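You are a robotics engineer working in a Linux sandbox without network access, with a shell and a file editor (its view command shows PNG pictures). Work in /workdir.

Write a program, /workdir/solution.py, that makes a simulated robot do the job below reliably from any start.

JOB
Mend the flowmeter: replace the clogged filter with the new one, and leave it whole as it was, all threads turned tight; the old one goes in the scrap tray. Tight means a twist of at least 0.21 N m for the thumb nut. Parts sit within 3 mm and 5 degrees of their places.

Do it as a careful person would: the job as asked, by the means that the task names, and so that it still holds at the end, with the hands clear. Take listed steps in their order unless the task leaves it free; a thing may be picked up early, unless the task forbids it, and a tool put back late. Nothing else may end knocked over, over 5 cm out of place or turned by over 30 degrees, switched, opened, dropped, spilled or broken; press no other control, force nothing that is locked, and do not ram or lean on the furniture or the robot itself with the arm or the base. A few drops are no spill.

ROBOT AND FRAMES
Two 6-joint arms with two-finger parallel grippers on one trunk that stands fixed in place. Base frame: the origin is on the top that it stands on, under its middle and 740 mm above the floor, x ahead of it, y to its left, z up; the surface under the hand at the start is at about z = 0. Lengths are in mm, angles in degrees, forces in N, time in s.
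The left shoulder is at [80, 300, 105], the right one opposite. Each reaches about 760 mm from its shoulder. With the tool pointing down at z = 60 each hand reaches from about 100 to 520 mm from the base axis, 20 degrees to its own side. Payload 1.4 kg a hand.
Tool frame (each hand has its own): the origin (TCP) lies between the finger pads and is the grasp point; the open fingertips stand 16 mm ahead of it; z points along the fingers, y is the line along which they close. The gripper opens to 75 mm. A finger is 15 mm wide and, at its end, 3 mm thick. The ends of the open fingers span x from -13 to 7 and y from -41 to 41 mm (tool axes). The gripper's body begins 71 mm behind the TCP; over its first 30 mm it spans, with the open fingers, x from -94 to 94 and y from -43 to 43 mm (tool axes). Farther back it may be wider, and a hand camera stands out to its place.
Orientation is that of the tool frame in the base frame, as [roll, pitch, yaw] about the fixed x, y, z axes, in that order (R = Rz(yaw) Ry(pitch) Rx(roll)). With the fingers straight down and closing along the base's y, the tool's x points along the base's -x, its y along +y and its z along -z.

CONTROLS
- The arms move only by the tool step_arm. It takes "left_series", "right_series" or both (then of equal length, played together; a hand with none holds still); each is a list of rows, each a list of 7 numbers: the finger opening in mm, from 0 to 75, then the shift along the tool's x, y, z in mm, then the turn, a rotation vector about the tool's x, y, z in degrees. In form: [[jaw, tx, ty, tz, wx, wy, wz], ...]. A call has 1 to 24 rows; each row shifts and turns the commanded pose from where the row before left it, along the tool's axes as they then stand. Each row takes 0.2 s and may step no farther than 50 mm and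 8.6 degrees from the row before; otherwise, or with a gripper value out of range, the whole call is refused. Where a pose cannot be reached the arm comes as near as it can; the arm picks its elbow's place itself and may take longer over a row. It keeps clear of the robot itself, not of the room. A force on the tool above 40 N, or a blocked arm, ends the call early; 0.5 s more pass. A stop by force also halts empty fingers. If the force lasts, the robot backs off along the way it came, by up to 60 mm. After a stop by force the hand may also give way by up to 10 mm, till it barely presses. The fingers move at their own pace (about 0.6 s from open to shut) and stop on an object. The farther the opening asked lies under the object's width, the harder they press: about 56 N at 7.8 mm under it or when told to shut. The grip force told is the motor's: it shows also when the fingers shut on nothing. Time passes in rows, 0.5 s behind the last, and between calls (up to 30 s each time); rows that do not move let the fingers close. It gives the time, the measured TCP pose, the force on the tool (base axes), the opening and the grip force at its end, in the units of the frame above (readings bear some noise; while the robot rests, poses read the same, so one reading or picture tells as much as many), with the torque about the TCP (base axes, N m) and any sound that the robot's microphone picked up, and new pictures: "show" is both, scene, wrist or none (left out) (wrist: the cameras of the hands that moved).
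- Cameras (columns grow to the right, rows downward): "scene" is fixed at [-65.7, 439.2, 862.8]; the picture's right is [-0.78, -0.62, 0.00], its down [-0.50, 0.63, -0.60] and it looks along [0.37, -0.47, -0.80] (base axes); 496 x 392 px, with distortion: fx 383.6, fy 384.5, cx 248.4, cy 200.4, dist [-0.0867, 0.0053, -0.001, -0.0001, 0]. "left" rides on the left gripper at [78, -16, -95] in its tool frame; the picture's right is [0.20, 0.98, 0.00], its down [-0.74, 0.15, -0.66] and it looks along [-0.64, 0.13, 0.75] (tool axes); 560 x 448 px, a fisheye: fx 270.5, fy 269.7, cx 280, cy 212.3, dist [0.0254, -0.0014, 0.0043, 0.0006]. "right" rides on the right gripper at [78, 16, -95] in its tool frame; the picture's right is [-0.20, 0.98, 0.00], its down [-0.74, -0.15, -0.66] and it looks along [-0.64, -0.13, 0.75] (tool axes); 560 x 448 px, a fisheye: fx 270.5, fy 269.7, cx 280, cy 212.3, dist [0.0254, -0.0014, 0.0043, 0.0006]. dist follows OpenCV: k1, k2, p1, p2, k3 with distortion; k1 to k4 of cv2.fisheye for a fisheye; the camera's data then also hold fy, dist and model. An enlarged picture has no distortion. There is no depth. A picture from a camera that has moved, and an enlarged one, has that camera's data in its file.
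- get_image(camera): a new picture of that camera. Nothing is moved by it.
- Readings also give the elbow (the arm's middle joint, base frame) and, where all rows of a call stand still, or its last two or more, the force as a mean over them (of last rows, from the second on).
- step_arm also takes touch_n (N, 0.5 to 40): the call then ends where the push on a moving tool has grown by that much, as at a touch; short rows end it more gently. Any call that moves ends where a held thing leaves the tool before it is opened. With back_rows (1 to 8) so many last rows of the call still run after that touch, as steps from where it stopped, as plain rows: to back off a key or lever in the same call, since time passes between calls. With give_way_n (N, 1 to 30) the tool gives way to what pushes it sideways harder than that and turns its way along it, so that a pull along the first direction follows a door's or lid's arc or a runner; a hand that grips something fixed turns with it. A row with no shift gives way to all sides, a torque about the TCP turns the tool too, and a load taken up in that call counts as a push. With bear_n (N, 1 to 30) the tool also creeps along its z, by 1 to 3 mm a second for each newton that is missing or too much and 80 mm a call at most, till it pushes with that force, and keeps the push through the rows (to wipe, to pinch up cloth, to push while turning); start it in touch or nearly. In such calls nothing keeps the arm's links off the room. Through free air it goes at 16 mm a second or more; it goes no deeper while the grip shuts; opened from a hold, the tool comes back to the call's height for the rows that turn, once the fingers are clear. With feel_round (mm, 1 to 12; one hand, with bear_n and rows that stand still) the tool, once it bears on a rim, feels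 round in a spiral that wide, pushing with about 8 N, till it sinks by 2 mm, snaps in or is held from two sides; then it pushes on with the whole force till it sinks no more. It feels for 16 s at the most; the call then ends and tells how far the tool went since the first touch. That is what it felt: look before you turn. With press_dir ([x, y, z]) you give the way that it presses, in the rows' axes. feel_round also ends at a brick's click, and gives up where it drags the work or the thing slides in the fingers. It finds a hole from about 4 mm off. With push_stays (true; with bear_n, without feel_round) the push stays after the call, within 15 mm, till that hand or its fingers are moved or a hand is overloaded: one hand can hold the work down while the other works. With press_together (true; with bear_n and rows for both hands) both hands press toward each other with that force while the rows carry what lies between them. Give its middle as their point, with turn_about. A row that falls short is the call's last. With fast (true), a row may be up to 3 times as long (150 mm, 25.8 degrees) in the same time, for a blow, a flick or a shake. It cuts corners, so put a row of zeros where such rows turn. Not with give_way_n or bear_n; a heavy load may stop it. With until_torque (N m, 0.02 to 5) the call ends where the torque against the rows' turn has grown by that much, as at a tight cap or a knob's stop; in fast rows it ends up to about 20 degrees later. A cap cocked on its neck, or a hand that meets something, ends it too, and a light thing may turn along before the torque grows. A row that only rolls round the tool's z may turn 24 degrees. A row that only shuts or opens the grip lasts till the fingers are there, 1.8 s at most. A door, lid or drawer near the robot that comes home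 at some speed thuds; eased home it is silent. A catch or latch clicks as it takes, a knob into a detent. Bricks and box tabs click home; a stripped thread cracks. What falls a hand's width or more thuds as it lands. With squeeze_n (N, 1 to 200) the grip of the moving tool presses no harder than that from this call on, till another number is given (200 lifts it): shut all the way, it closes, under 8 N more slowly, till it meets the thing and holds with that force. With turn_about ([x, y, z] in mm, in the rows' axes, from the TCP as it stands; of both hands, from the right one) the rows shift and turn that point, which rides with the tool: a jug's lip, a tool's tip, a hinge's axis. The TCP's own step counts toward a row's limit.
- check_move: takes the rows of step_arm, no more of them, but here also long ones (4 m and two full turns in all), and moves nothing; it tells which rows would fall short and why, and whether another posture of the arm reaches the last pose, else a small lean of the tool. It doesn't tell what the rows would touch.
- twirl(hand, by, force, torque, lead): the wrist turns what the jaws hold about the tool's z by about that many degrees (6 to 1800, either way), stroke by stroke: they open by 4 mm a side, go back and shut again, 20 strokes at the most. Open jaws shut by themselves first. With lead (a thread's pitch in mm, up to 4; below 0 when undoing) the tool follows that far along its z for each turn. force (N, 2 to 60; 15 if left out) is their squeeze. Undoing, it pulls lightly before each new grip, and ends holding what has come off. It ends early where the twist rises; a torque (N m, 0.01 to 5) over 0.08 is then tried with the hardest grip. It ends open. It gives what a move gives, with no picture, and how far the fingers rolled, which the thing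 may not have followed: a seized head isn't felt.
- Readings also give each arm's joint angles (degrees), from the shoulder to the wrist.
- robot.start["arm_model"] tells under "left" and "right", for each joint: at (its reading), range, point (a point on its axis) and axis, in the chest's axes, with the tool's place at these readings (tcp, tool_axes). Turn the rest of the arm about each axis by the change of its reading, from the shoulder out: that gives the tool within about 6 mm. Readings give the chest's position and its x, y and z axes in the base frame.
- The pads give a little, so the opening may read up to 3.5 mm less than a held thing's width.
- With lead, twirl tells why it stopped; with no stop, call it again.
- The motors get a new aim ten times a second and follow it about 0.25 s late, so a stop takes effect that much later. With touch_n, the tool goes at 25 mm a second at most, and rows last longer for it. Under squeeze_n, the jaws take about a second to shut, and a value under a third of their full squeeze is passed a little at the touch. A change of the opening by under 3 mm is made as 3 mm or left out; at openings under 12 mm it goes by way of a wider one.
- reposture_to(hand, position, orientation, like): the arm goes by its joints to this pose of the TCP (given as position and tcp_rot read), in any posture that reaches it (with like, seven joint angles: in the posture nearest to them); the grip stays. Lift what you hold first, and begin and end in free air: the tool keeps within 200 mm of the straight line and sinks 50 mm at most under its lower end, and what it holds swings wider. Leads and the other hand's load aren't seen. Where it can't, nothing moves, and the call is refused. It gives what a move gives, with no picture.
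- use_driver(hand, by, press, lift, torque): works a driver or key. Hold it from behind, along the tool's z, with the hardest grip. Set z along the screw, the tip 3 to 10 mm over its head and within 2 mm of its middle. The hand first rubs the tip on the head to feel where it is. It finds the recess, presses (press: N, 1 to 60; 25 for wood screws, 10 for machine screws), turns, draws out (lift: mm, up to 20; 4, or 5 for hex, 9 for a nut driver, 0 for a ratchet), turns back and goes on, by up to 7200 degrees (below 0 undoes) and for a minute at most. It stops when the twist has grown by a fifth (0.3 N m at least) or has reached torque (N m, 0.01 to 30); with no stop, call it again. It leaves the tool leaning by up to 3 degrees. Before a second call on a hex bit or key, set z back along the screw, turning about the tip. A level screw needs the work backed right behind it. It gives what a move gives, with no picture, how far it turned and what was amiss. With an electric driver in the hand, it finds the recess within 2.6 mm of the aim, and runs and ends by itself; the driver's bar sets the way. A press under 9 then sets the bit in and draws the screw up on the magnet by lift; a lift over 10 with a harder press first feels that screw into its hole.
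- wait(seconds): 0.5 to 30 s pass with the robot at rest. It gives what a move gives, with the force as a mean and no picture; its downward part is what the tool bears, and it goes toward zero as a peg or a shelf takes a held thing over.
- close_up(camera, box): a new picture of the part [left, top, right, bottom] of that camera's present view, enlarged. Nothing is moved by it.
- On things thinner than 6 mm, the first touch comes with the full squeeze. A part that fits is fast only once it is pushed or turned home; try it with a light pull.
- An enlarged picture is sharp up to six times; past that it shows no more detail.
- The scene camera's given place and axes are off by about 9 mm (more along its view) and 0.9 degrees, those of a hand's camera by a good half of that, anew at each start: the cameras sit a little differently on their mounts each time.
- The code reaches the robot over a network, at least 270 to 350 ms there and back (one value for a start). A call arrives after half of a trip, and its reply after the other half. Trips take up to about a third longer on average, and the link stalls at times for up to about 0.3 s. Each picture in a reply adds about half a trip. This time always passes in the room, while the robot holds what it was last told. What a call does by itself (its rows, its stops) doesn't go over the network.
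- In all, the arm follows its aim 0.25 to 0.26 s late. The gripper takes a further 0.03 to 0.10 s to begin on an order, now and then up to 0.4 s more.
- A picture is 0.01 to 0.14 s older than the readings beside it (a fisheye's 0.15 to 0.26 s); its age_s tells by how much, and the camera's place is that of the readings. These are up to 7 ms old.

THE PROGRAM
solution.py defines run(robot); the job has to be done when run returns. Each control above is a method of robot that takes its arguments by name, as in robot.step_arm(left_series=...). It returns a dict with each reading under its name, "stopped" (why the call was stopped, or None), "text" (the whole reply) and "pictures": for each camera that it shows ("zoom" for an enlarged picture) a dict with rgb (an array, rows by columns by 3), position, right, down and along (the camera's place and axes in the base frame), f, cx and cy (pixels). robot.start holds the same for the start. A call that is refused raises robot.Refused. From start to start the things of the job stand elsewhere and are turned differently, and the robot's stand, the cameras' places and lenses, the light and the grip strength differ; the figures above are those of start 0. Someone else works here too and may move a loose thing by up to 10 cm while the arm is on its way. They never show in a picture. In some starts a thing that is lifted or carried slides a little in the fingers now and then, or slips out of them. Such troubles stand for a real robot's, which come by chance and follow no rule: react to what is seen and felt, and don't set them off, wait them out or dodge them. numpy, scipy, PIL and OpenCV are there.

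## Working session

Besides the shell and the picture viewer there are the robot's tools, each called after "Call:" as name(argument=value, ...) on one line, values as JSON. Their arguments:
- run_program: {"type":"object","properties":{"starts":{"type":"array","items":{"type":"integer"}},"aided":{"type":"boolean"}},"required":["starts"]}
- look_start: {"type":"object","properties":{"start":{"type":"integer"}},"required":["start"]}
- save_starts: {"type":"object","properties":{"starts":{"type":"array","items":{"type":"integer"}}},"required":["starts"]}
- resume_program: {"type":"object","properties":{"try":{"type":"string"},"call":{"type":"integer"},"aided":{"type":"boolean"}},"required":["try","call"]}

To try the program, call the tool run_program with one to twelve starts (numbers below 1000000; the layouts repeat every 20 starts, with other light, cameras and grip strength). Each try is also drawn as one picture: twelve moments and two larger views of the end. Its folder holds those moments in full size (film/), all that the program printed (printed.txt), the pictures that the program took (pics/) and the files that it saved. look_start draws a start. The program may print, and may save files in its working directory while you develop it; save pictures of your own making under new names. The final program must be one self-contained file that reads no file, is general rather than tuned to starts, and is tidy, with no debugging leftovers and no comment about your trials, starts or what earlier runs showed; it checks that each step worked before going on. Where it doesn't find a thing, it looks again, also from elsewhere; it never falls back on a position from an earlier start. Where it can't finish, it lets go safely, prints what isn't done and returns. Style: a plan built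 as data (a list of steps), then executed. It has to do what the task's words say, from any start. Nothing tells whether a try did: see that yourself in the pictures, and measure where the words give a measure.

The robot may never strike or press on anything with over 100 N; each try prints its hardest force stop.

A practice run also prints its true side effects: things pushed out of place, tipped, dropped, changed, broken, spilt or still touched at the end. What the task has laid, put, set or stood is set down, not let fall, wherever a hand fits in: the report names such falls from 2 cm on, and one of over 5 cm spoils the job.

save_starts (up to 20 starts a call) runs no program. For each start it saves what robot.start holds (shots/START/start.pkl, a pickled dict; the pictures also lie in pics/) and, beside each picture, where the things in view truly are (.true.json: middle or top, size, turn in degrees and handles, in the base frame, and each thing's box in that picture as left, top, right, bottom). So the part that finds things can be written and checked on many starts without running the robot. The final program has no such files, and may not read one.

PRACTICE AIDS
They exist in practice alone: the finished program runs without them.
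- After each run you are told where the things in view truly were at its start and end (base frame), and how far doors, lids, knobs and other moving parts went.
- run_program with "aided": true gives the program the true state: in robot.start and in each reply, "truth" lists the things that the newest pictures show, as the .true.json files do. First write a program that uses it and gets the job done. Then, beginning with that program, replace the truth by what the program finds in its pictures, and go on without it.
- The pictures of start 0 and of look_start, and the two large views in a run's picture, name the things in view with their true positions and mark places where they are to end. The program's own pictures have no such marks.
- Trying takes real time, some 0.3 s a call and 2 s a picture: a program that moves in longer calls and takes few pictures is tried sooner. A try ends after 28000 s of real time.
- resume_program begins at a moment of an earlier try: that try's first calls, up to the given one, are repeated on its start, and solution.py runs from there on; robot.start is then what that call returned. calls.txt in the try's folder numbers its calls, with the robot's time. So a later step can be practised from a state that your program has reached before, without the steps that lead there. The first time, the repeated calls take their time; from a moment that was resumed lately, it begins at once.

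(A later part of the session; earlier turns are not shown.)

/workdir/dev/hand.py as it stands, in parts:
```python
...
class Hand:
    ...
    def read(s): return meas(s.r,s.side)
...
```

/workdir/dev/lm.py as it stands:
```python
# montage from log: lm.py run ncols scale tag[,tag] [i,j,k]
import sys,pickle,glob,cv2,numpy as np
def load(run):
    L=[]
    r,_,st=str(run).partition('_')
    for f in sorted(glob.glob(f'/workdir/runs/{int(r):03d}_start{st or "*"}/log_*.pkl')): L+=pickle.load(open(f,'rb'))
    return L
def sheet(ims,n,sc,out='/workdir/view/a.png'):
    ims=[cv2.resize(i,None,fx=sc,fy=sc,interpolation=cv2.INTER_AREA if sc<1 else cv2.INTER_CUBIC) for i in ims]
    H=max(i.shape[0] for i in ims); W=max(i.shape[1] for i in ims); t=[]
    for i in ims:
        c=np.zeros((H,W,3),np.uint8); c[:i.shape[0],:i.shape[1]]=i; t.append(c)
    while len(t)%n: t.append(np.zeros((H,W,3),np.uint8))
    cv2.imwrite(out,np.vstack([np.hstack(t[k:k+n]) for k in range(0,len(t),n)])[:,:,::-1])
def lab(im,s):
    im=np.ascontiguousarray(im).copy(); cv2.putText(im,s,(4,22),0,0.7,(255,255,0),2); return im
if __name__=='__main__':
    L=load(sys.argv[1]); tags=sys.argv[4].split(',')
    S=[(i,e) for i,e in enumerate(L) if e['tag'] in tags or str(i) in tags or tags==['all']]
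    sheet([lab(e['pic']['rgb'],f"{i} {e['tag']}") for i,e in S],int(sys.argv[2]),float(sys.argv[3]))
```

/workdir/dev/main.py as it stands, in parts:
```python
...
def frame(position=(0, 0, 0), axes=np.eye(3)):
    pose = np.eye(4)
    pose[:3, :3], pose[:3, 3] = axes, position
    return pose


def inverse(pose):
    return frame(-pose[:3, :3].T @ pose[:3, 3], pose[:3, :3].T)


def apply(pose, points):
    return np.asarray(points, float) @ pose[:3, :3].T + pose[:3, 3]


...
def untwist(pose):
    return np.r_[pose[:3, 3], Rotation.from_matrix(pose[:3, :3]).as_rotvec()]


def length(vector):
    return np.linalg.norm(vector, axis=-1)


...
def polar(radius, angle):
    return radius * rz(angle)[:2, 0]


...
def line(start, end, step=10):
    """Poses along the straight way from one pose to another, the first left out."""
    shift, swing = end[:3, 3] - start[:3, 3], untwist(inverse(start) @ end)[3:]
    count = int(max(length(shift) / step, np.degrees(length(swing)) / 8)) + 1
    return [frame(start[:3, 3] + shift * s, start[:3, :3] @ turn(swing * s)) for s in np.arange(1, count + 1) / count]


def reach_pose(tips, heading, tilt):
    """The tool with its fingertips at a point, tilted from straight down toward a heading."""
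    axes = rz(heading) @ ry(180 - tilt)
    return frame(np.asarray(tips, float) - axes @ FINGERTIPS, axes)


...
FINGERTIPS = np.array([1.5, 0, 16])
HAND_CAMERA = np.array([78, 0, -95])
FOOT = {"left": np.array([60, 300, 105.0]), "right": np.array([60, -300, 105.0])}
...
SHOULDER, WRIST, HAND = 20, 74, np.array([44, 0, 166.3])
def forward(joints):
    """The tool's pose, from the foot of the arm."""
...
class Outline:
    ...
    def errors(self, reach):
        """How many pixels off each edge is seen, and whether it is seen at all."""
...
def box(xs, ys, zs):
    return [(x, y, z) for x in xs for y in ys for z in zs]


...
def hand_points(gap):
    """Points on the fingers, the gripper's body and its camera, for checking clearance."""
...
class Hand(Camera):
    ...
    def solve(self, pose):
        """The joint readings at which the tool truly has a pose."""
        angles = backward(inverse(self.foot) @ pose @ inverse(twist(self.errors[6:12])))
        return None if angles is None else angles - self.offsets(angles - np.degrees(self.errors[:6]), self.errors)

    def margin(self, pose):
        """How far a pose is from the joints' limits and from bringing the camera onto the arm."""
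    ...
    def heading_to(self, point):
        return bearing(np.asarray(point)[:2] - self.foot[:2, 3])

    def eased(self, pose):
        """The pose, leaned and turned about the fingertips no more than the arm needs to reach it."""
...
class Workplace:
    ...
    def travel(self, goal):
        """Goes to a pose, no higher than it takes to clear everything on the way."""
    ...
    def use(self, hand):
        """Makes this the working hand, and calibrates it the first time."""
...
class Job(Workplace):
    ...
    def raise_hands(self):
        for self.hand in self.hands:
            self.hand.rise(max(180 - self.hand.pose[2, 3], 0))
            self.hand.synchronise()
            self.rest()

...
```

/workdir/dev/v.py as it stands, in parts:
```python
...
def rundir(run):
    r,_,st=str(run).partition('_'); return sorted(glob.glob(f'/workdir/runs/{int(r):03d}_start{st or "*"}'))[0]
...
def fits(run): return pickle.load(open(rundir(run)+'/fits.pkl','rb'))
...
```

```bash
cd /workdir; for s in 27 35; do awk '/fit the new filter/{f=1} f' runs/023_start$s/trace.txt | grep -v "look_at\|thumb" | head -24 | cut -c1-330; done; grep -h "spot_meter" runs/023_start{21,31}/trace.txt; python3 dev/v.py fits 23_34 4 0.6 0,1,2,3
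```

```text
 823.4  == MARK (11, 'fit the new filter') call 405 rt 699
 823.4  locate new filter
 823.4   best right [40]
 835.0   travel right [-185.5  242.6   57.2] off [10.3 -2.7  4.1] lag [-0.2 -1.4  0.9 -0.1 -0.2 -0.1]
 835.0   sight new filter right True #147 share 0.89 n 219 [-187.3  243.7    1.6] 0.0 err[-0.3  0.7  1.2] yaw -73.0 tilt 0
 835.0  take new filter
 835.0   best right [25.  79.8 46.2]
 837.6   grip (60,) 59.9 0.1
 840.6   travel right [-187.3  243.7   45.8] off [ 4.7 -0.  10.3] lag [ 0.2 -1.1  1.4 -0.4  0.2  0.2]
 840.6   sight new filter right True #148 share 0.94 n 238 [-188.2  242.9    0.8] 0.0 err[-1.2 -0.1  0.4] yaw -73.0 tilt 0
 843.0   !! step_arm None ['right hand out of reach, approached as far as the arm can: row 4 (row 4: the arm would meet the other arm; short by 3.0 mm and 0.0 degrees)', "right joints allow a turn about the tool's z of: [110.0, 0.0]"]
 843.0   EXC move Failed('the right arm was stopped: out of reach')
 843.0   EXC slide Failed('the right arm was stopped: out of reach')
 843.0   EXC ease_down Failed('the right arm was stopped: out of reach')
 843.0   EXC take Failed('the right arm was stopped: out of reach')
 843.0  recover
 845.5   synchronise [-0.1 -0.4  1.  -0.8  0.1 -0.1]
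 846.8   grip (75,) 75.1 0.1
 846.8    best right [20]
 852.3    travel right [ 38.8  60.8 101.8] off [0.4 0.1 3. ] lag [-0.   0.  -0.   0.1 -0.  -0.1]
 852.3    best right [20]
 857.6    travel right [-66.7  -1.9 101.8] off [ 0.9  1.1 -2.2] lag [ 0.  -0.2 -0.   0.3  0.1 -0.1]
 857.6  locate new filter
 857.6   best right [40]
 728.1  == MARK (11, 'fit the new filter') call 363 rt 654
 728.1    best left [100]
 735.4    travel left [ 34.2  58.3 102.2] off [ 0.2 -0.3  0.8] lag [ 0.2 -0.2  0.1  0.   0.1  0.2]
 735.4    best left [100]
 741.8    travel left [ 33.4 -56.8 101.7] off [-1.3  1.3  1.3] lag [ 0.2 -0.  -0.  -0.1  0.3  0.5]
 741.8  locate new filter
 741.8   use
 748.7    travel left [-130.2  302.1  169.2] off [-0.1  1.4 -1.2] lag [ 0.1  0.2 -0.3  0.3  0.2  0.3]
 749.8    grip (75,) 75.0 0.0
 751.0    travel right [-121.7 -705.7  175. ] off [0.5 0.4 1.3] lag [-0.   0.  -0.2  0.2  0.   0.1]
 751.0    calibrate_mount True #117 share 0.86 n 148
 760.4    travel right [-29.8 -63.3 175. ] off [-1.1  0.8  1.1] lag [-0.1  0.1 -0.1  0.2 -0.1 -0.1]
 764.9    travel right [ 33.4 -49.8 165. ] off [ 0.3 -0.2 -2.8] lag [-0.1  0.2 -0.8  0.6  0.1 -0. ]
 772.7    travel right [-59.8  -4.7 165. ] off [ 1.9  0.2 -3.1] lag [ 0.  -0.9  1.1 -0.7  0.   0.2]
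 777.0    travel right [-12.8 -27.1 150. ] off [-0.8  0.2  0.8] lag [ 0.  -1.   1.3 -0.8  0.3 -0. ]
 777.0   best right [-20]
 780.6   travel right [-166.4    1.4   57.2] off [-2.8 -2.3  1.7] lag [-0.1 -0.5  0.7 -0.6  0.2 -0.1]
 780.6   sight new filter right True #123 share 0.91 n 235 [-169.8   -0.8    5.2] 0.0 err[-2.8 -0.8  4.8] yaw 236.0 tilt 0
 780.6  take new filter
 780.6   best right [30.  82.6 65. ]
 783.4   grip (60,) 60.0 0.0
 785.5   travel right [-169.8   -0.8   49.4] off [-1.4 -1.6 -2.1] lag [-0.2 -0.3  0.2 -0.2 -0.  -0.2]
 785.5   sight new filter right True #124 share 0.89 n 232 [-170.7   -2.2    3.9] 0.0 err[-3.7 -2.2  3.5] yaw 236.0 tilt 0
 787.3   !! step_arm None ["right hand out of reach, approached as far as the arm can: row 1 (row 1: the arm would meet the robot's body; short by 7.0 mm and 0.0 degrees)", "right joints allow a turn about the tool's z of: [120.0, -110.0]"]
  15.0  spot_meter scene False  [0. 0. 0.] 0.0 [360. 250.   0.]
  21.1  spot_meter right False  [0. 0. 0.] 0.0 [360. 250.   0.]
  21.1  spot_meter scene False  [0. 0. 0.] 0.0 [360. 250.   0.]
  25.6  spot_meter right False  [0. 0. 0.] 0.0 [360. 250.   0.]
  25.6  spot_meter scene False  [0. 0. 0.] 0.0 [360. 250.   0.]
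  30.3  spot_meter right False  [0. 0. 0.] 0.0 [360. 250.   0.]
  30.3  spot_meter scene False  [0. 0. 0.] 0.0 [360. 250.   0.]
  38.9  spot_meter left True #3 share 0.66 n 152 [365. 255.   0.] 0.5 [360. 250.   0.]
  14.3  spot_meter scene False  [0. 0. 0.] 0.0 [260. 250.   0.]
  20.3  spot_meter right False  [0. 0. 0.] 0.0 [260. 250.   0.]
  20.3  spot_meter scene False  [0. 0. 0.] 0.0 [260. 250.   0.]
  24.5  spot_meter right False  [0. 0. 0.] 0.0 [260. 250.   0.]
  24.5  spot_meter scene False  [0. 0. 0.] 0.0 [260. 250.   0.]
  28.7  spot_meter right False  [0. 0. 0.] 0.0 [260. 250.   0.]
  28.7  spot_meter scene False  [0. 0. 0.] 0.0 [260. 250.   0.]
  37.0  spot_meter left False  [0. 0. 0.] 0.0 [260. 250.   0.]
  37.0  spot_meter scene True #3 share 0.75 n 336 [245. 250.   0.] 0.0 [260. 250.   0.]
```

View /workdir/view/a.png

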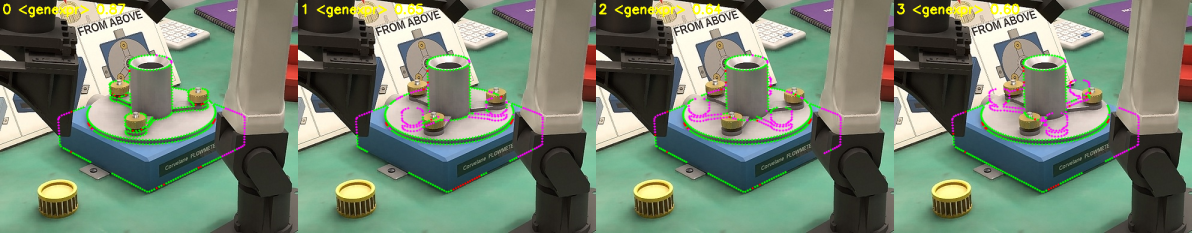

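```bash
cd /workdir/dev; cat > t24.py <<'E'
from v import *
import re
for d in sorted(glob.glob('/workdir/runs/02[13]_start*')):
    F=pickle.load(open(d+'/fits.pkl','rb'))[:4]; e=max(F,key=lambda e:e['fit'].merit)
    l=[l for l in open(d+'/trace.txt') if 'spot_meter' in l and 'True' in l][0]
    true=np.array(re.findall(r'\[([^\]]*)\]',l)[-1].split(),float); C=e['pic']['pose']
    P=C@e['fit'].pose; c=apply(P,[0,0,50]); ray=C[:3,3]+(c-C[:3,3])*(C[2,3]-50)/(C[2,3]-c[2])
    print(d[-7:],l.split()[2],'cam',C[:3,3].round(),'fit',(P[:3,3]-true).round(),'ray',(ray-true)[:2].round(),'guess',((C@e['guess'])[:3,3]-true)[:2].round(),'share %.2f'%e['fit'].share)
E
python3 t24.py; cd ..; python3 - <<'E'
import sys; sys.path.insert(0,'dev')
from lm import sheet,lab
import cv2,glob
ims=[]
for s in (21,31):
    fs=sorted(glob.glob(f'runs/023_start{s}/pics/*scene*.png'))
    ims+=[lab(cv2.imread(f)[...,::-1].copy(),f[-22:]) for f in (fs[0],fs[1])]
sheet(ims,4,0.7)
E
```

```text
_start1 scene cam [-272. -464.  656.] fit [19. 14.  4.] ray [22. 19.] guess [20. 15.] share 0.86
start18 scene cam [-159. -686. 1028.] fit [-14. -34.   2.] ray [-12. -31.] guess [-10. -30.] share 0.92
_start5 scene cam [-170. -561.  684.] fit [ 6. 15. -3.] ray [ 4. 11.] guess [ 5. 10.] share 0.90
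_start7 scene cam [-35. 352. 882.] fit [ 2. 18. -5.] ray [ 0. 20.] guess [ 0. 20.] share 0.90
start20 scene cam [ -68.  181. 1361.] fit [16. 16. 15.] ray [20. 14.] guess [20. 15.] share 0.97
start21 left cam [147. 189. 277.] fit [1. 4. 6.] ray [7. 5.] guess [5. 5.] share 0.85
start25 scene cam [-124. -368.  882.] fit [15. 18. -5.] ray [12. 14.] guess [15. 15.] share 0.92
start27 scene cam [-571.  351.  959.] fit [-10.   6.   2.] ray [-8.  5.] guess [-10.   5.] share 0.92
start31 scene cam [ 42. 790. 834.] fit [-15.   1.   5.] ray [-14.  -3.] guess [-15.   0.] share 0.95
start32 scene cam [ 112.  -47. 1094.] fit [-15.  25.  -7.] ray [-16.  22.] guess [-15.  20.] share 0.95
start34 scene cam [-494.  990.  566.] fit [ 13. -12.  23.] ray [ 51. -47.] guess [ 45. -40.] share 0.87
start35 scene cam [  45. -120. 1112.] fit [-6.  5.  6.] ray [-4.  6.] guess [-5.  5.] share 0.95
```

View /workdir/view/a.png

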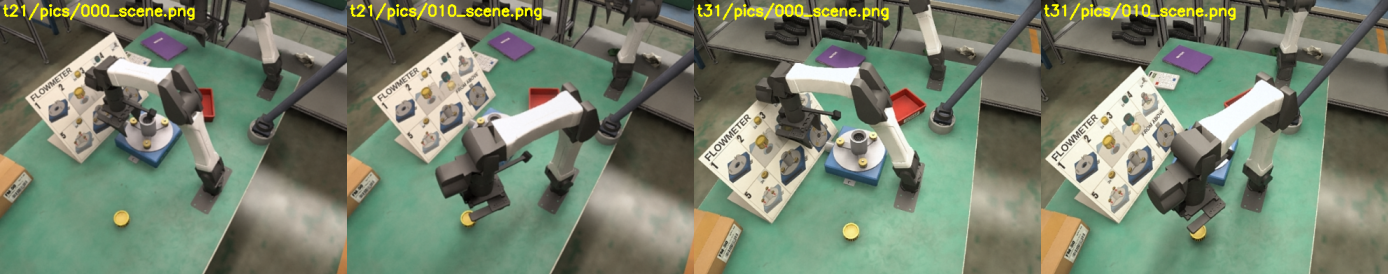

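```bash
cd /workdir; cp solution.py dev/sol_go.py; cat > solution.py <<'E'
import sys; sys.path.insert(0,'/workdir/dev')
from w import *
def run(robot):
    job=Job(robot); job.raise_hands(); h=job.hand=job.hands[1]; h.errors[:]=0
    job.travel(h.eased(reach_pose([330,-30,170],45,25)))
    rng=np.random.default_rng(0); out=[]
    while len(out)<700:
        tips=np.r_[rng.uniform(40,230),rng.uniform(-150,380),rng.choice([12,60,110])]
        if length(tips[:2])<90 or length(tips[:2]-[60,300])<70: continue
        P=reach_pose(tips,h.heading_to(tips)+rng.uniform(-120,120),rng.uniform(-15,50))
        if h.margin(P)<1: continue
        Q=np.linspace(h.command,h.solve(P),25); W=[forward(x) for x in Q]
        rows=[np.r_[60,m[:3],np.degrees(m[3:])].round(4).tolist() for m in (untwist(inverse(a)@b) for a,b in zip(W,W[1:]))]
        r=robot.check_move(right_series=rows); out.append((Q,r['text']))
    pickle.dump((out,job.hands[0].angles),open('cm.pkl','wb'))
E
```

```text
(no output)
```

Call:
run_program(starts=[27], aided=true)

```text
start 27: the program ran to its end; ended at 273 s after 708 calls; force stops 0; side effects: none; picture: runs/024_start27/film.png
truly, at the start (base frame, mm): new filter middle [173.0, 243.0, 14.0], turned -163.0 degrees; flow straightener middle [360.0, 0.0, 91.0], turned -90.0 degrees; inlet nozzle middle [377.0, 0.0, 93.0], turned -90.0 degrees; thumb nut middle [428.0, 0.0, 70.0], turned -90.0 degrees; thumb nut middle [326.0, 59.0, 70.0], turned -90.0 degrees; thumb nut middle [326.0, -59.0, 70.0], turned -90.0 degrees; scrap top [322.0, -293.0, 4.0], turned -85.0 degrees; scrap tray middle [322.0, -293.0, 20.0], turned -85.0 degrees; leaflet middle [630.0, 101.0, 133.0], turned -72.0 degrees; calculator middle [690.0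, -340.0, 10.0], turned -84.0 degrees; carton middle [680.0, 470.0, 40.0], turned -85.0 degrees; notebook middle [640.0, -530.0, 7.0], turned -104.0 degrees
truly, at the end (base frame, mm): new filter middle [173.0, 243.0, 14.0], turned -163.0 degrees; flow straightener middle [360.0, 0.0, 91.0], turned -90.0 degrees; inlet nozzle middle [377.0, 0.0, 93.0], turned -90.0 degrees; thumb nut middle [428.0, 0.0, 70.0], turned -90.0 degrees; thumb nut middle [326.0, 59.0, 70.0], turned -90.0 degrees; thumb nut middle [326.0, -59.0, 70.0], turned -90.0 degrees; scrap top [322.0, -293.0, 4.0], turned -85.0 degrees; scrap tray middle [322.0, -293.0, 20.0], turned -85.0 degrees; leaflet middle [630.0, 101.0, 133.0], turned -72.0 degrees
```

```bash
cd /workdir/dev; cat > t25.py <<'E'
from v import *
import re,collections
import matplotlib; matplotlib.use('Agg'); import matplotlib.pyplot as plt
D,ql=pickle.load(open(rundir('24')+'/cm.pkl','rb'))
F=FOOT['right']; L=FOOT['left']
def feats(q):
    T=frame(F)@forward(q); W=apply(T,-HAND); tip=apply(T,FINGERTIPS)
    u=polar(1,q[0]); s=np.clip(-F[:2]@u,0,length(W[:2]-F[:2])); arm=length(F[:2]+s*u)
    P=np.vstack([apply(T,hand_points(60)),np.linspace(W,apply(T,[-44,0,-90]),4)])
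    return [arm,length(P[:,:2]).min(),length(P[:,:2]-L[:2]).min(),length(tip[:2]-L[:2]),q[0],*tip]
R=collections.defaultdict(list)
for Q,t in D:
    m=re.search(r'short: row ([\d, ]+) \(row (\d+): ([^;]*)',t)
    if not m: R['ok'].append(feats(Q[-1]))
    else: R[m[3]].append(feats(Q[int(m[2])]))
print({k:len(v) for k,v in R.items()},ql)
fig,ax=plt.subplots(1,3,figsize=(15,5))
for (k,v),c in zip(sorted(R.items()),'grbmk'):
    v=np.array(v); ax[0].plot(v[:,0],v[:,2],c+'.',label=k); ax[1].plot(v[:,1],v[:,2],c+'.'); ax[2].plot(v[:,5],v[:,6],c+'.')
ax[0].legend(); ax[0].set_xlabel('arm plane to pole'); ax[0].set_ylabel('hand to left foot axis'); ax[1].set_xlabel('hand to pole'); [a.grid() for a in ax]; plt.tight_layout(); plt.savefig('../view/a.png',dpi=80)
E
python3 t25.py
```

```text
Traceback (most recent call last):
  File "/workdir/dev/t25.py", line 3, in <module>
    import matplotlib; matplotlib.use('Agg'); import matplotlib.pyplot as plt
    ^^^^^^^^^^^^^^^^^
ModuleNotFoundError: No module named 'matplotlib'
```

View /workdir/view/a.png

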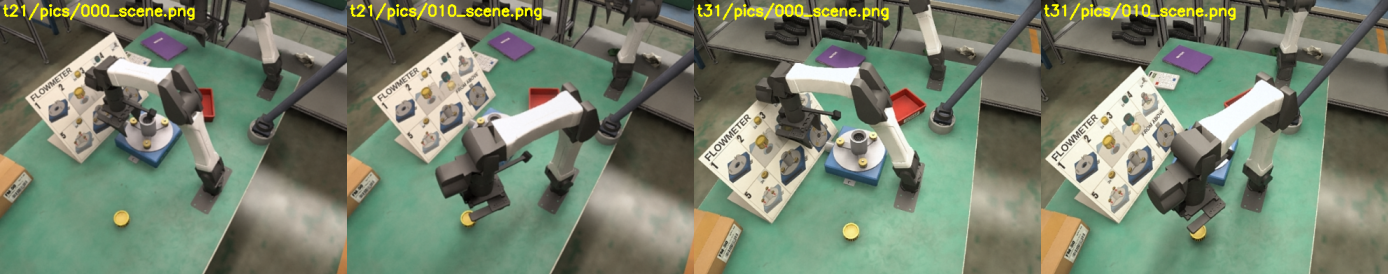

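```bash
cd /workdir/dev; python3 - <<'E'
s=open('t25.py').read()
s=s.replace("import matplotlib; matplotlib.use('Agg'); import matplotlib.pyplot as plt\n","")
s=s[:s.index('fig,ax')]+'''
ims=[]
for (i,j,x0,y0,name) in ((0,2,0,0,'x: arm plane-pole, y: hand-left foot'),(1,2,0,0,'x: hand-pole'),(5,6,0,-20,'tips')):
    im=np.full((500,400,3),255,np.uint8); k=2 if i<5 else 1.3
    for g in range(0,400,25):
        cv2.line(im,(int(g*k),0),(int(g*k),500),(200,200,200) if g%100 else (90,90,90)); cv2.line(im,(0,int(499-g*k)),(400,int(499-g*k)),(200,200,200) if g%100 else (90,90,90))
    for (n,v),c in zip(sorted(R.items()),[(0,170,0),(255,0,0),(0,0,255),(255,0,255),(0,0,0)]):
        for f in v: cv2.circle(im,(int((f[i]-x0)*k),int(499-(f[j])*k)),2,c,-1)
    cv2.putText(im,name,(5,15),0,.5,(0,0,0)); ims.append(im)
sheet(ims,3,1); print(sorted(R))
'''
open('t25.py','w').write(s)
E
python3 t25.py
```

```text
{'ok': 609, "the arm would meet the robot's body": 78, 'the arm would meet the other arm': 13} [59.72 -4.3  93.06 84.65 -0.11 -0.08]
['ok', 'the arm would meet the other arm', "the arm would meet the robot's body"]
```

View /workdir/view/a.png

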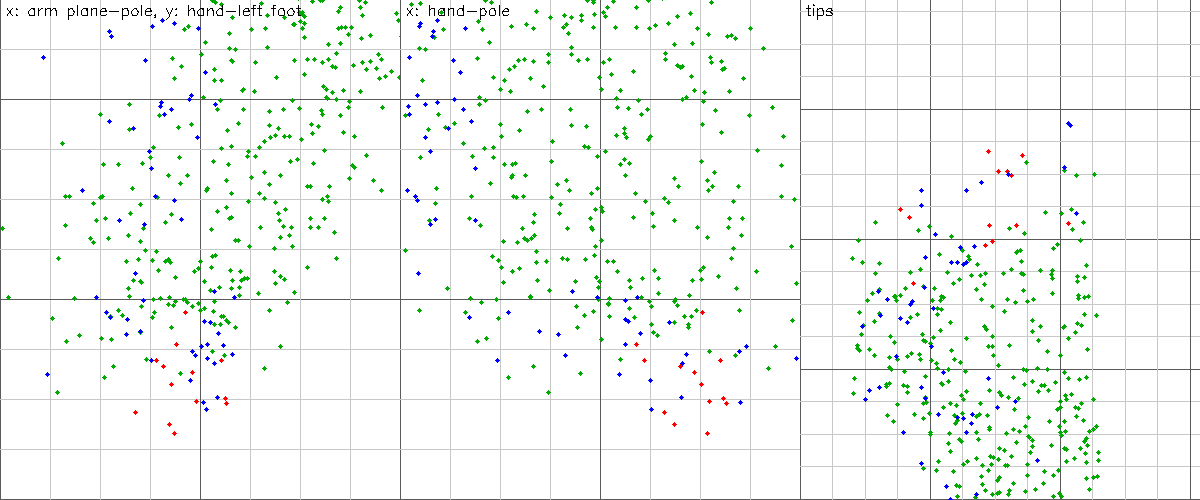

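```bash
cd /workdir/dev; cat > t26.py <<'E'
from v import *
import re
from scipy.optimize import differential_evolution as de
def load(run):
    D=pickle.load(open(rundir(run)+'/cm.pkl','rb')); D=D[0] if run=='24' else D; out=[]
    for Q,t in D:
        m=re.search(r'short: row ([\d, ]+) \(row (\d+): ([^;]*)',t)
        if not m: out.append((Q[-1],0))
        else: out+=[(Q[int(m[2])],1),(Q[int(m[2])-1],0)]
    return out
def parts(T):
    return dict(tips=apply(T,[[0,0,16],[0,-30,10],[0,30,10]]),fing=apply(T,[[-25,-40,-40],[-25,40,-40],[-25,0,-40]]),body=apply(T,box((-94,-44,6),(-43,0,43),[-85])),axis=apply(T,[[-44,0,z] for z in(-70,-110,-166,-200)]),cam=apply(T,[HAND_CAMERA]))
for run,foot,target in (('22',FOOT['left'],FOOT['left']),('24',FOOT['right'],FOOT['left'])):
    S=load(run); y=np.array([b for q,b in S]); P=[parts(frame(foot)@forward(q)) for q,b in S]
    keep=np.array([min(length(v[:,:2]).min() for v in p.values())>60 for p in P]); y=y[keep]; P=[p for p,k in zip(P,keep) if k]
    A={k:np.array([p[k] for p in P]) for k in P[0]}; K=list(A)
    def gap(x):
        return np.array([np.hypot(length(A[k][...,:2]-target[:2]-[x[6],0]),np.maximum(A[k][...,2]-x[5],0)).min(1)-x[i] for i,k in enumerate(K)])
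    def cost(x): g=gap(x).min(0); return np.where(y,3/(1+np.exp(-np.clip(g,-50,50)/2)),1/(1+np.exp(np.clip(g,-50,50)/2))).sum()
    r=de(cost,[(20,170)]*5+[(0,400),(-30,30)],seed=1,maxiter=150,tol=1e-3); g=gap(r.x)
    print(run,dict(zip(K+['H','dx'],r.x.round())),'missed',np.sort(g.min(0)[(y==1)&(g.min(0)>0)]).round(),'false',((y==0)&(g.min(0)<0)).sum(),'of',(y==0).sum(),'by',np.bincount(g.argmin(0)[y==1]))
E
python3 t26.py
```

```text
22 {'tips': np.float64(88.0), 'fing': np.float64(43.0), 'body': np.float64(107.0), 'axis': np.float64(150.0), 'cam': np.float64(109.0), 'H': np.float64(80.0), 'dx': np.float64(-3.0)} missed [ 4. 13.] false 42 of 259 by [ 9  0 17  7 16]
24 {'tips': np.float64(128.0), 'fing': np.float64(160.0), 'body': np.float64(39.0), 'axis': np.float64(75.0), 'cam': np.float64(146.0), 'H': np.float64(2.0), 'dx': np.float64(-30.0)} missed [  2.  15.  20.  50.  53.  78. 178. 192. 205. 214. 249. 250. 260. 268.] false 22 of 579 by [ 8 37  0  0  3]
```

```bash
cd /workdir; cp dev/sol_go.py solution.py; python3 - <<'E'
import re,glob
for d in sorted(glob.glob('runs/023_start*')):
    n=0
    for l in open(d+'/trace.txt'):
        m=re.search(r'err\[([^\]]*)\]',l)
        if m and 'tray' not in l and max(abs(float(x)) for x in m[1].split())>2.5 and ' scene ' not in l and n<7: n+=1; print(d[-2:],re.sub(r' +',' ',l)[:135].rstrip())
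        elif 'check_hold False' in l or 'look_at_meter False' in l and d[-2:]!='34': print(d[-2:],re.sub(r' +',' ',l)[:135].rstrip())
E
```

```text
20  776.5 sight clogged filter right True #140 share 0.86 n 242 [ 31.1 -345.6 2.7] -55.3 err[ 1.1 -2.6 -1.7] yaw -55.0 tilt 0
20  794.3 sight new filter right True #150 share 0.93 n 232 [-150.8 147.7 3. ] -0.0 err[0.2 0.7 2.6] yaw -31.0 tilt 0
20  799.2 sight new filter right True #151 share 0.92 n 229 [-149.9 148. 3.1] -0.0 err[1.1 1. 2.7] yaw -31.0 tilt 0
20  887.9 sight inlet nozzle right True #180 share 0.82 n 130 [ -0.3 232. 3.6] 38.0 err[-0.9 2.4 3.6] yaw 38.0 tilt 0
20  892.3 sight inlet nozzle right True #181 share 0.73 n 167 [ 0.4 232.1 4.4] 37.9 err[-0.2 2.5 4.4] yaw 38.0 tilt 0
20  900.6 check_hold True #182 share 0.80 n 183 [ -2.8 224.4 8.2] lean 1.6 yaw 37.8 hold [36.1 -0.2 51.7] err[1. 1.8 4.8] yaw 38.0 tilt 2
20  955.0 check_hold False #193 share 0.00 n 0 [33.6 61. 72.3] lean 0.3 yaw 59.5 hold [ 3.4 0. 22.4] err[-1.5 0.9 0.2] yaw 61.0 tilt 1
21  683.5 check_hold False #101 share 0.19 n 59 [-212. -302.7 19.3] lean 0.3 yaw -66.1 hold [ 5.3 0.1 29.2] err[-2. 1.4 13.3] yaw -61.0 ti
21  696.0 check_hold False #102 share 0.20 n 62 [-213.5 -303.1 12.7] lean 0.6 yaw -66.1 hold [ 5.3 0.1 29.2] err[-2.6 2. 12.7] yaw -61.0 t
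21  710.3 sight flow straightener left True #103 share 0.89 n 347 [-211. -304.5 4.5] -66.4 err[1. 0.5 4.5] yaw -61.0 tilt 0
25  906.4 sight thumb nut 3 left True #143 share 0.93 n 115 [ 32. -55.4 58.9] 24.6 err[-2. 2.6 2.8] yaw -64.0 tilt 0
27  279.0 look_at_meter False #39 share 0.48 n 99 [0. 0. 0. 0. 0. 0.]
27  279.0 sight thumb nut 1 right True #40 share 1.00 n 64 [67.4 3. 72.8] 0.0 err[-0.6 3. 2.7] yaw -87.0 tilt 0
27  749.3 sight flow straightener right True #99 share 0.94 n 336 [-179.3 -89.9 -0.5] 16.9 err[ 2.7 0.1 -0.5] yaw 17.0 tilt 0
27  869.6 sight new filter right True #159 share 0.93 n 236 [-188.2 244.3 3. ] 0.0 err[-1.2 1.3 2.6] yaw -73.0 tilt 0
32  746.5 sight new filter right True #117 share 0.62 n 155 [-160.6 -26.5 0.8] -0.0 err[-3.6 -3.5 0.4] yaw 119.0 tilt 0
32  751.9 sight new filter right True #118 share 0.89 n 228 [-162.8 -29.2 2.4] -0.0 err[-5.8 -6.2 2. ] yaw 119.0 tilt 0
32  762.4 check_hold True #119 share 0.77 n 134 [-163.8 -30.3 10.3] lean 0.2 yaw -0.0 hold [ 8.4 -0.1 23.3] err[-5.8 -7.3 2.9] yaw 119.0 t
32  793.3 sight flow straightener right True #132 share 0.95 n 309 [ 15.6 -209.2 -0.6] -31.2 err[ 4.6 -4.2 -0.6] yaw -31.0 tilt 0
32  931.1 sight thumb nut 1 left True #164 share 0.82 n 76 [66.7 0.8 72.8] 0.2 err[-1.3 0.8 2.7] yaw 194.0 tilt 0
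35  615.1 sight thumb nut 1 left True #80 share 0.95 n 122 [33. 55.5 59.2] 24.3 err[-2. -3.5 3.1] yaw -17.0 tilt 0
35  780.6 sight new filter right True #123 share 0.91 n 235 [-169.8 -0.8 5.2] 0.0 err[-2.8 -0.8 4.8] yaw 236.0 tilt 0
35  785.5 sight new filter right True #124 share 0.89 n 232 [-170.7 -2.2 3.9] 0.0 err[-3.7 -2.2 3.5] yaw 236.0 tilt 0
35  791.2 sight thumb nut 1 right True #125 share 0.87 n 117 [31. 55.5 58.9] 24.3 err[-4. -3.5 2.8] yaw -17.0 tilt 0
35  791.2 sight thumb nut 2 right True #126 share 0.89 n 144 [-72.4 -2.3 58.8] 46.7 err[-3.4 -3.3 2.7] yaw -66.0 tilt 0
35  791.2 sight thumb nut 3 right True #127 share 0.95 n 57 [ 30.3 -59.7 57.6] 32.3 err[-2.7 -2.7 1.5] yaw 263.0 tilt 0
35  794.7 sight new filter right True #128 share 0.92 n 224 [-171.4 -1.3 3.4] 0.0 err[-4.4 -1.3 3. ] yaw 236.0 tilt 0
```

```bash
cd /workdir; awk '$1>=668 && $1<=712' runs/023_start21/trace.txt | cut -c1-170 | sed 's/  */ /g'; cat dev/t14.py | head -8; cd dev; python3 t14.py 4 0.7 23_21:100,101 23_20:193 23_27:39
```

```text
 671.4 ease_down [ 0.3 -0.4 87.7] off [-0.4 0.1 -0.1]
 673.7 grip (0, 20) 46.8 16.6
 675.3 slide [ 0.3 -0.4 98.7] off [-0.1 -0.2 -1.2] F [0.7, 0.0, -0.9]
 676.7 slide [ 0.3 -0.4 105.3] off [ 0.1 -1. -1.2] F [-1.8, 1.4, -1.6]
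 676.7 put
 676.7 check_hold True #100 share 0.97 n 313 [ 0.4 -1.4 90.4] lean 0.3 yaw -0.0 hold [ 5.3 0.1 29.2] err[ 0.4 -0.4 -0.6] yaw 0.0 tilt 0
 683.5 travel left [-215. -300.2 30.8] off [ 3. -2.6 2.3] lag [ 0.3 -0.1 0.1 -0. 0.2 0.6]
 683.5 check_hold False #101 share 0.19 n 59 [-212. -302.7 19.3] lean 0.3 yaw -66.1 hold [ 5.3 0.1 29.2] err[-2. 1.4 13.3] yaw -61.0 tilt 3
 692.3 ease_down [-215. -300.2 17.8] off [ 1.4 -3.2 7.9]
 694.0 slide [-215. -300.2 10.8] off [ 1.2 -3.2 14.2] F [-0.1, 4.1, 19.2]
 696.0 slide [-215. -300.2 36.8] off [ 1.4 -2.9 -10.3] F [0.0, -0.1, 4.8]
 696.0 check_hold False #102 share 0.20 n 62 [-213.5 -303.1 12.7] lean 0.6 yaw -66.1 hold [ 5.3 0.1 29.2] err[-2.6 2. 12.7] yaw -61.0 tilt 1
 703.4 ease_down [-215. -300.2 17.8] off [ 0.7 -3.4 3. ]
 705.1 slide [-215. -300.2 10.8] off [ 0.4 -3.9 1.4] F [-0.2, 4.3, 20.5]
 706.4 slide [-215. -300.2 7.2] off [ 0.6 -4. 4.5] F [0.2, 2.3, 21.5]
 707.5 slide [-215. -300.2 10.7] off [ 0.7 -4. 1.1] F [0.1, 2.8, 20.5]
 707.5 let_go flow straightener
 708.8 grip (60,) 60.0 0.0
 710.3 lies_at flow straightener
 710.3 sight flow straightener left True #103 share 0.89 n 347 [-211. -304.5 4.5] -66.4 err[1. 0.5 4.5] yaw -61.0 tilt 0
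 710.3 == MARK (10, 'put the clogged filter in the scrap tray') call 339 rt 609
 710.3 locate scrap tray
 710.3 best left [40]
from v import *
ims=[]
for a in sys.argv[3:]:
    run,idx=a.split(':'); F=fits(run)
    for i in map(int,idx.split(',')):
        e=F[i]; ims.append(lab(overlay(pic(e['pic']),e['solids'],e['fit'].pose,e['others']),"%s #%d %.2f"%(run,i,e['fit'].share)))
sheet(ims,int(sys.argv[1]),float(sys.argv[2]))
```

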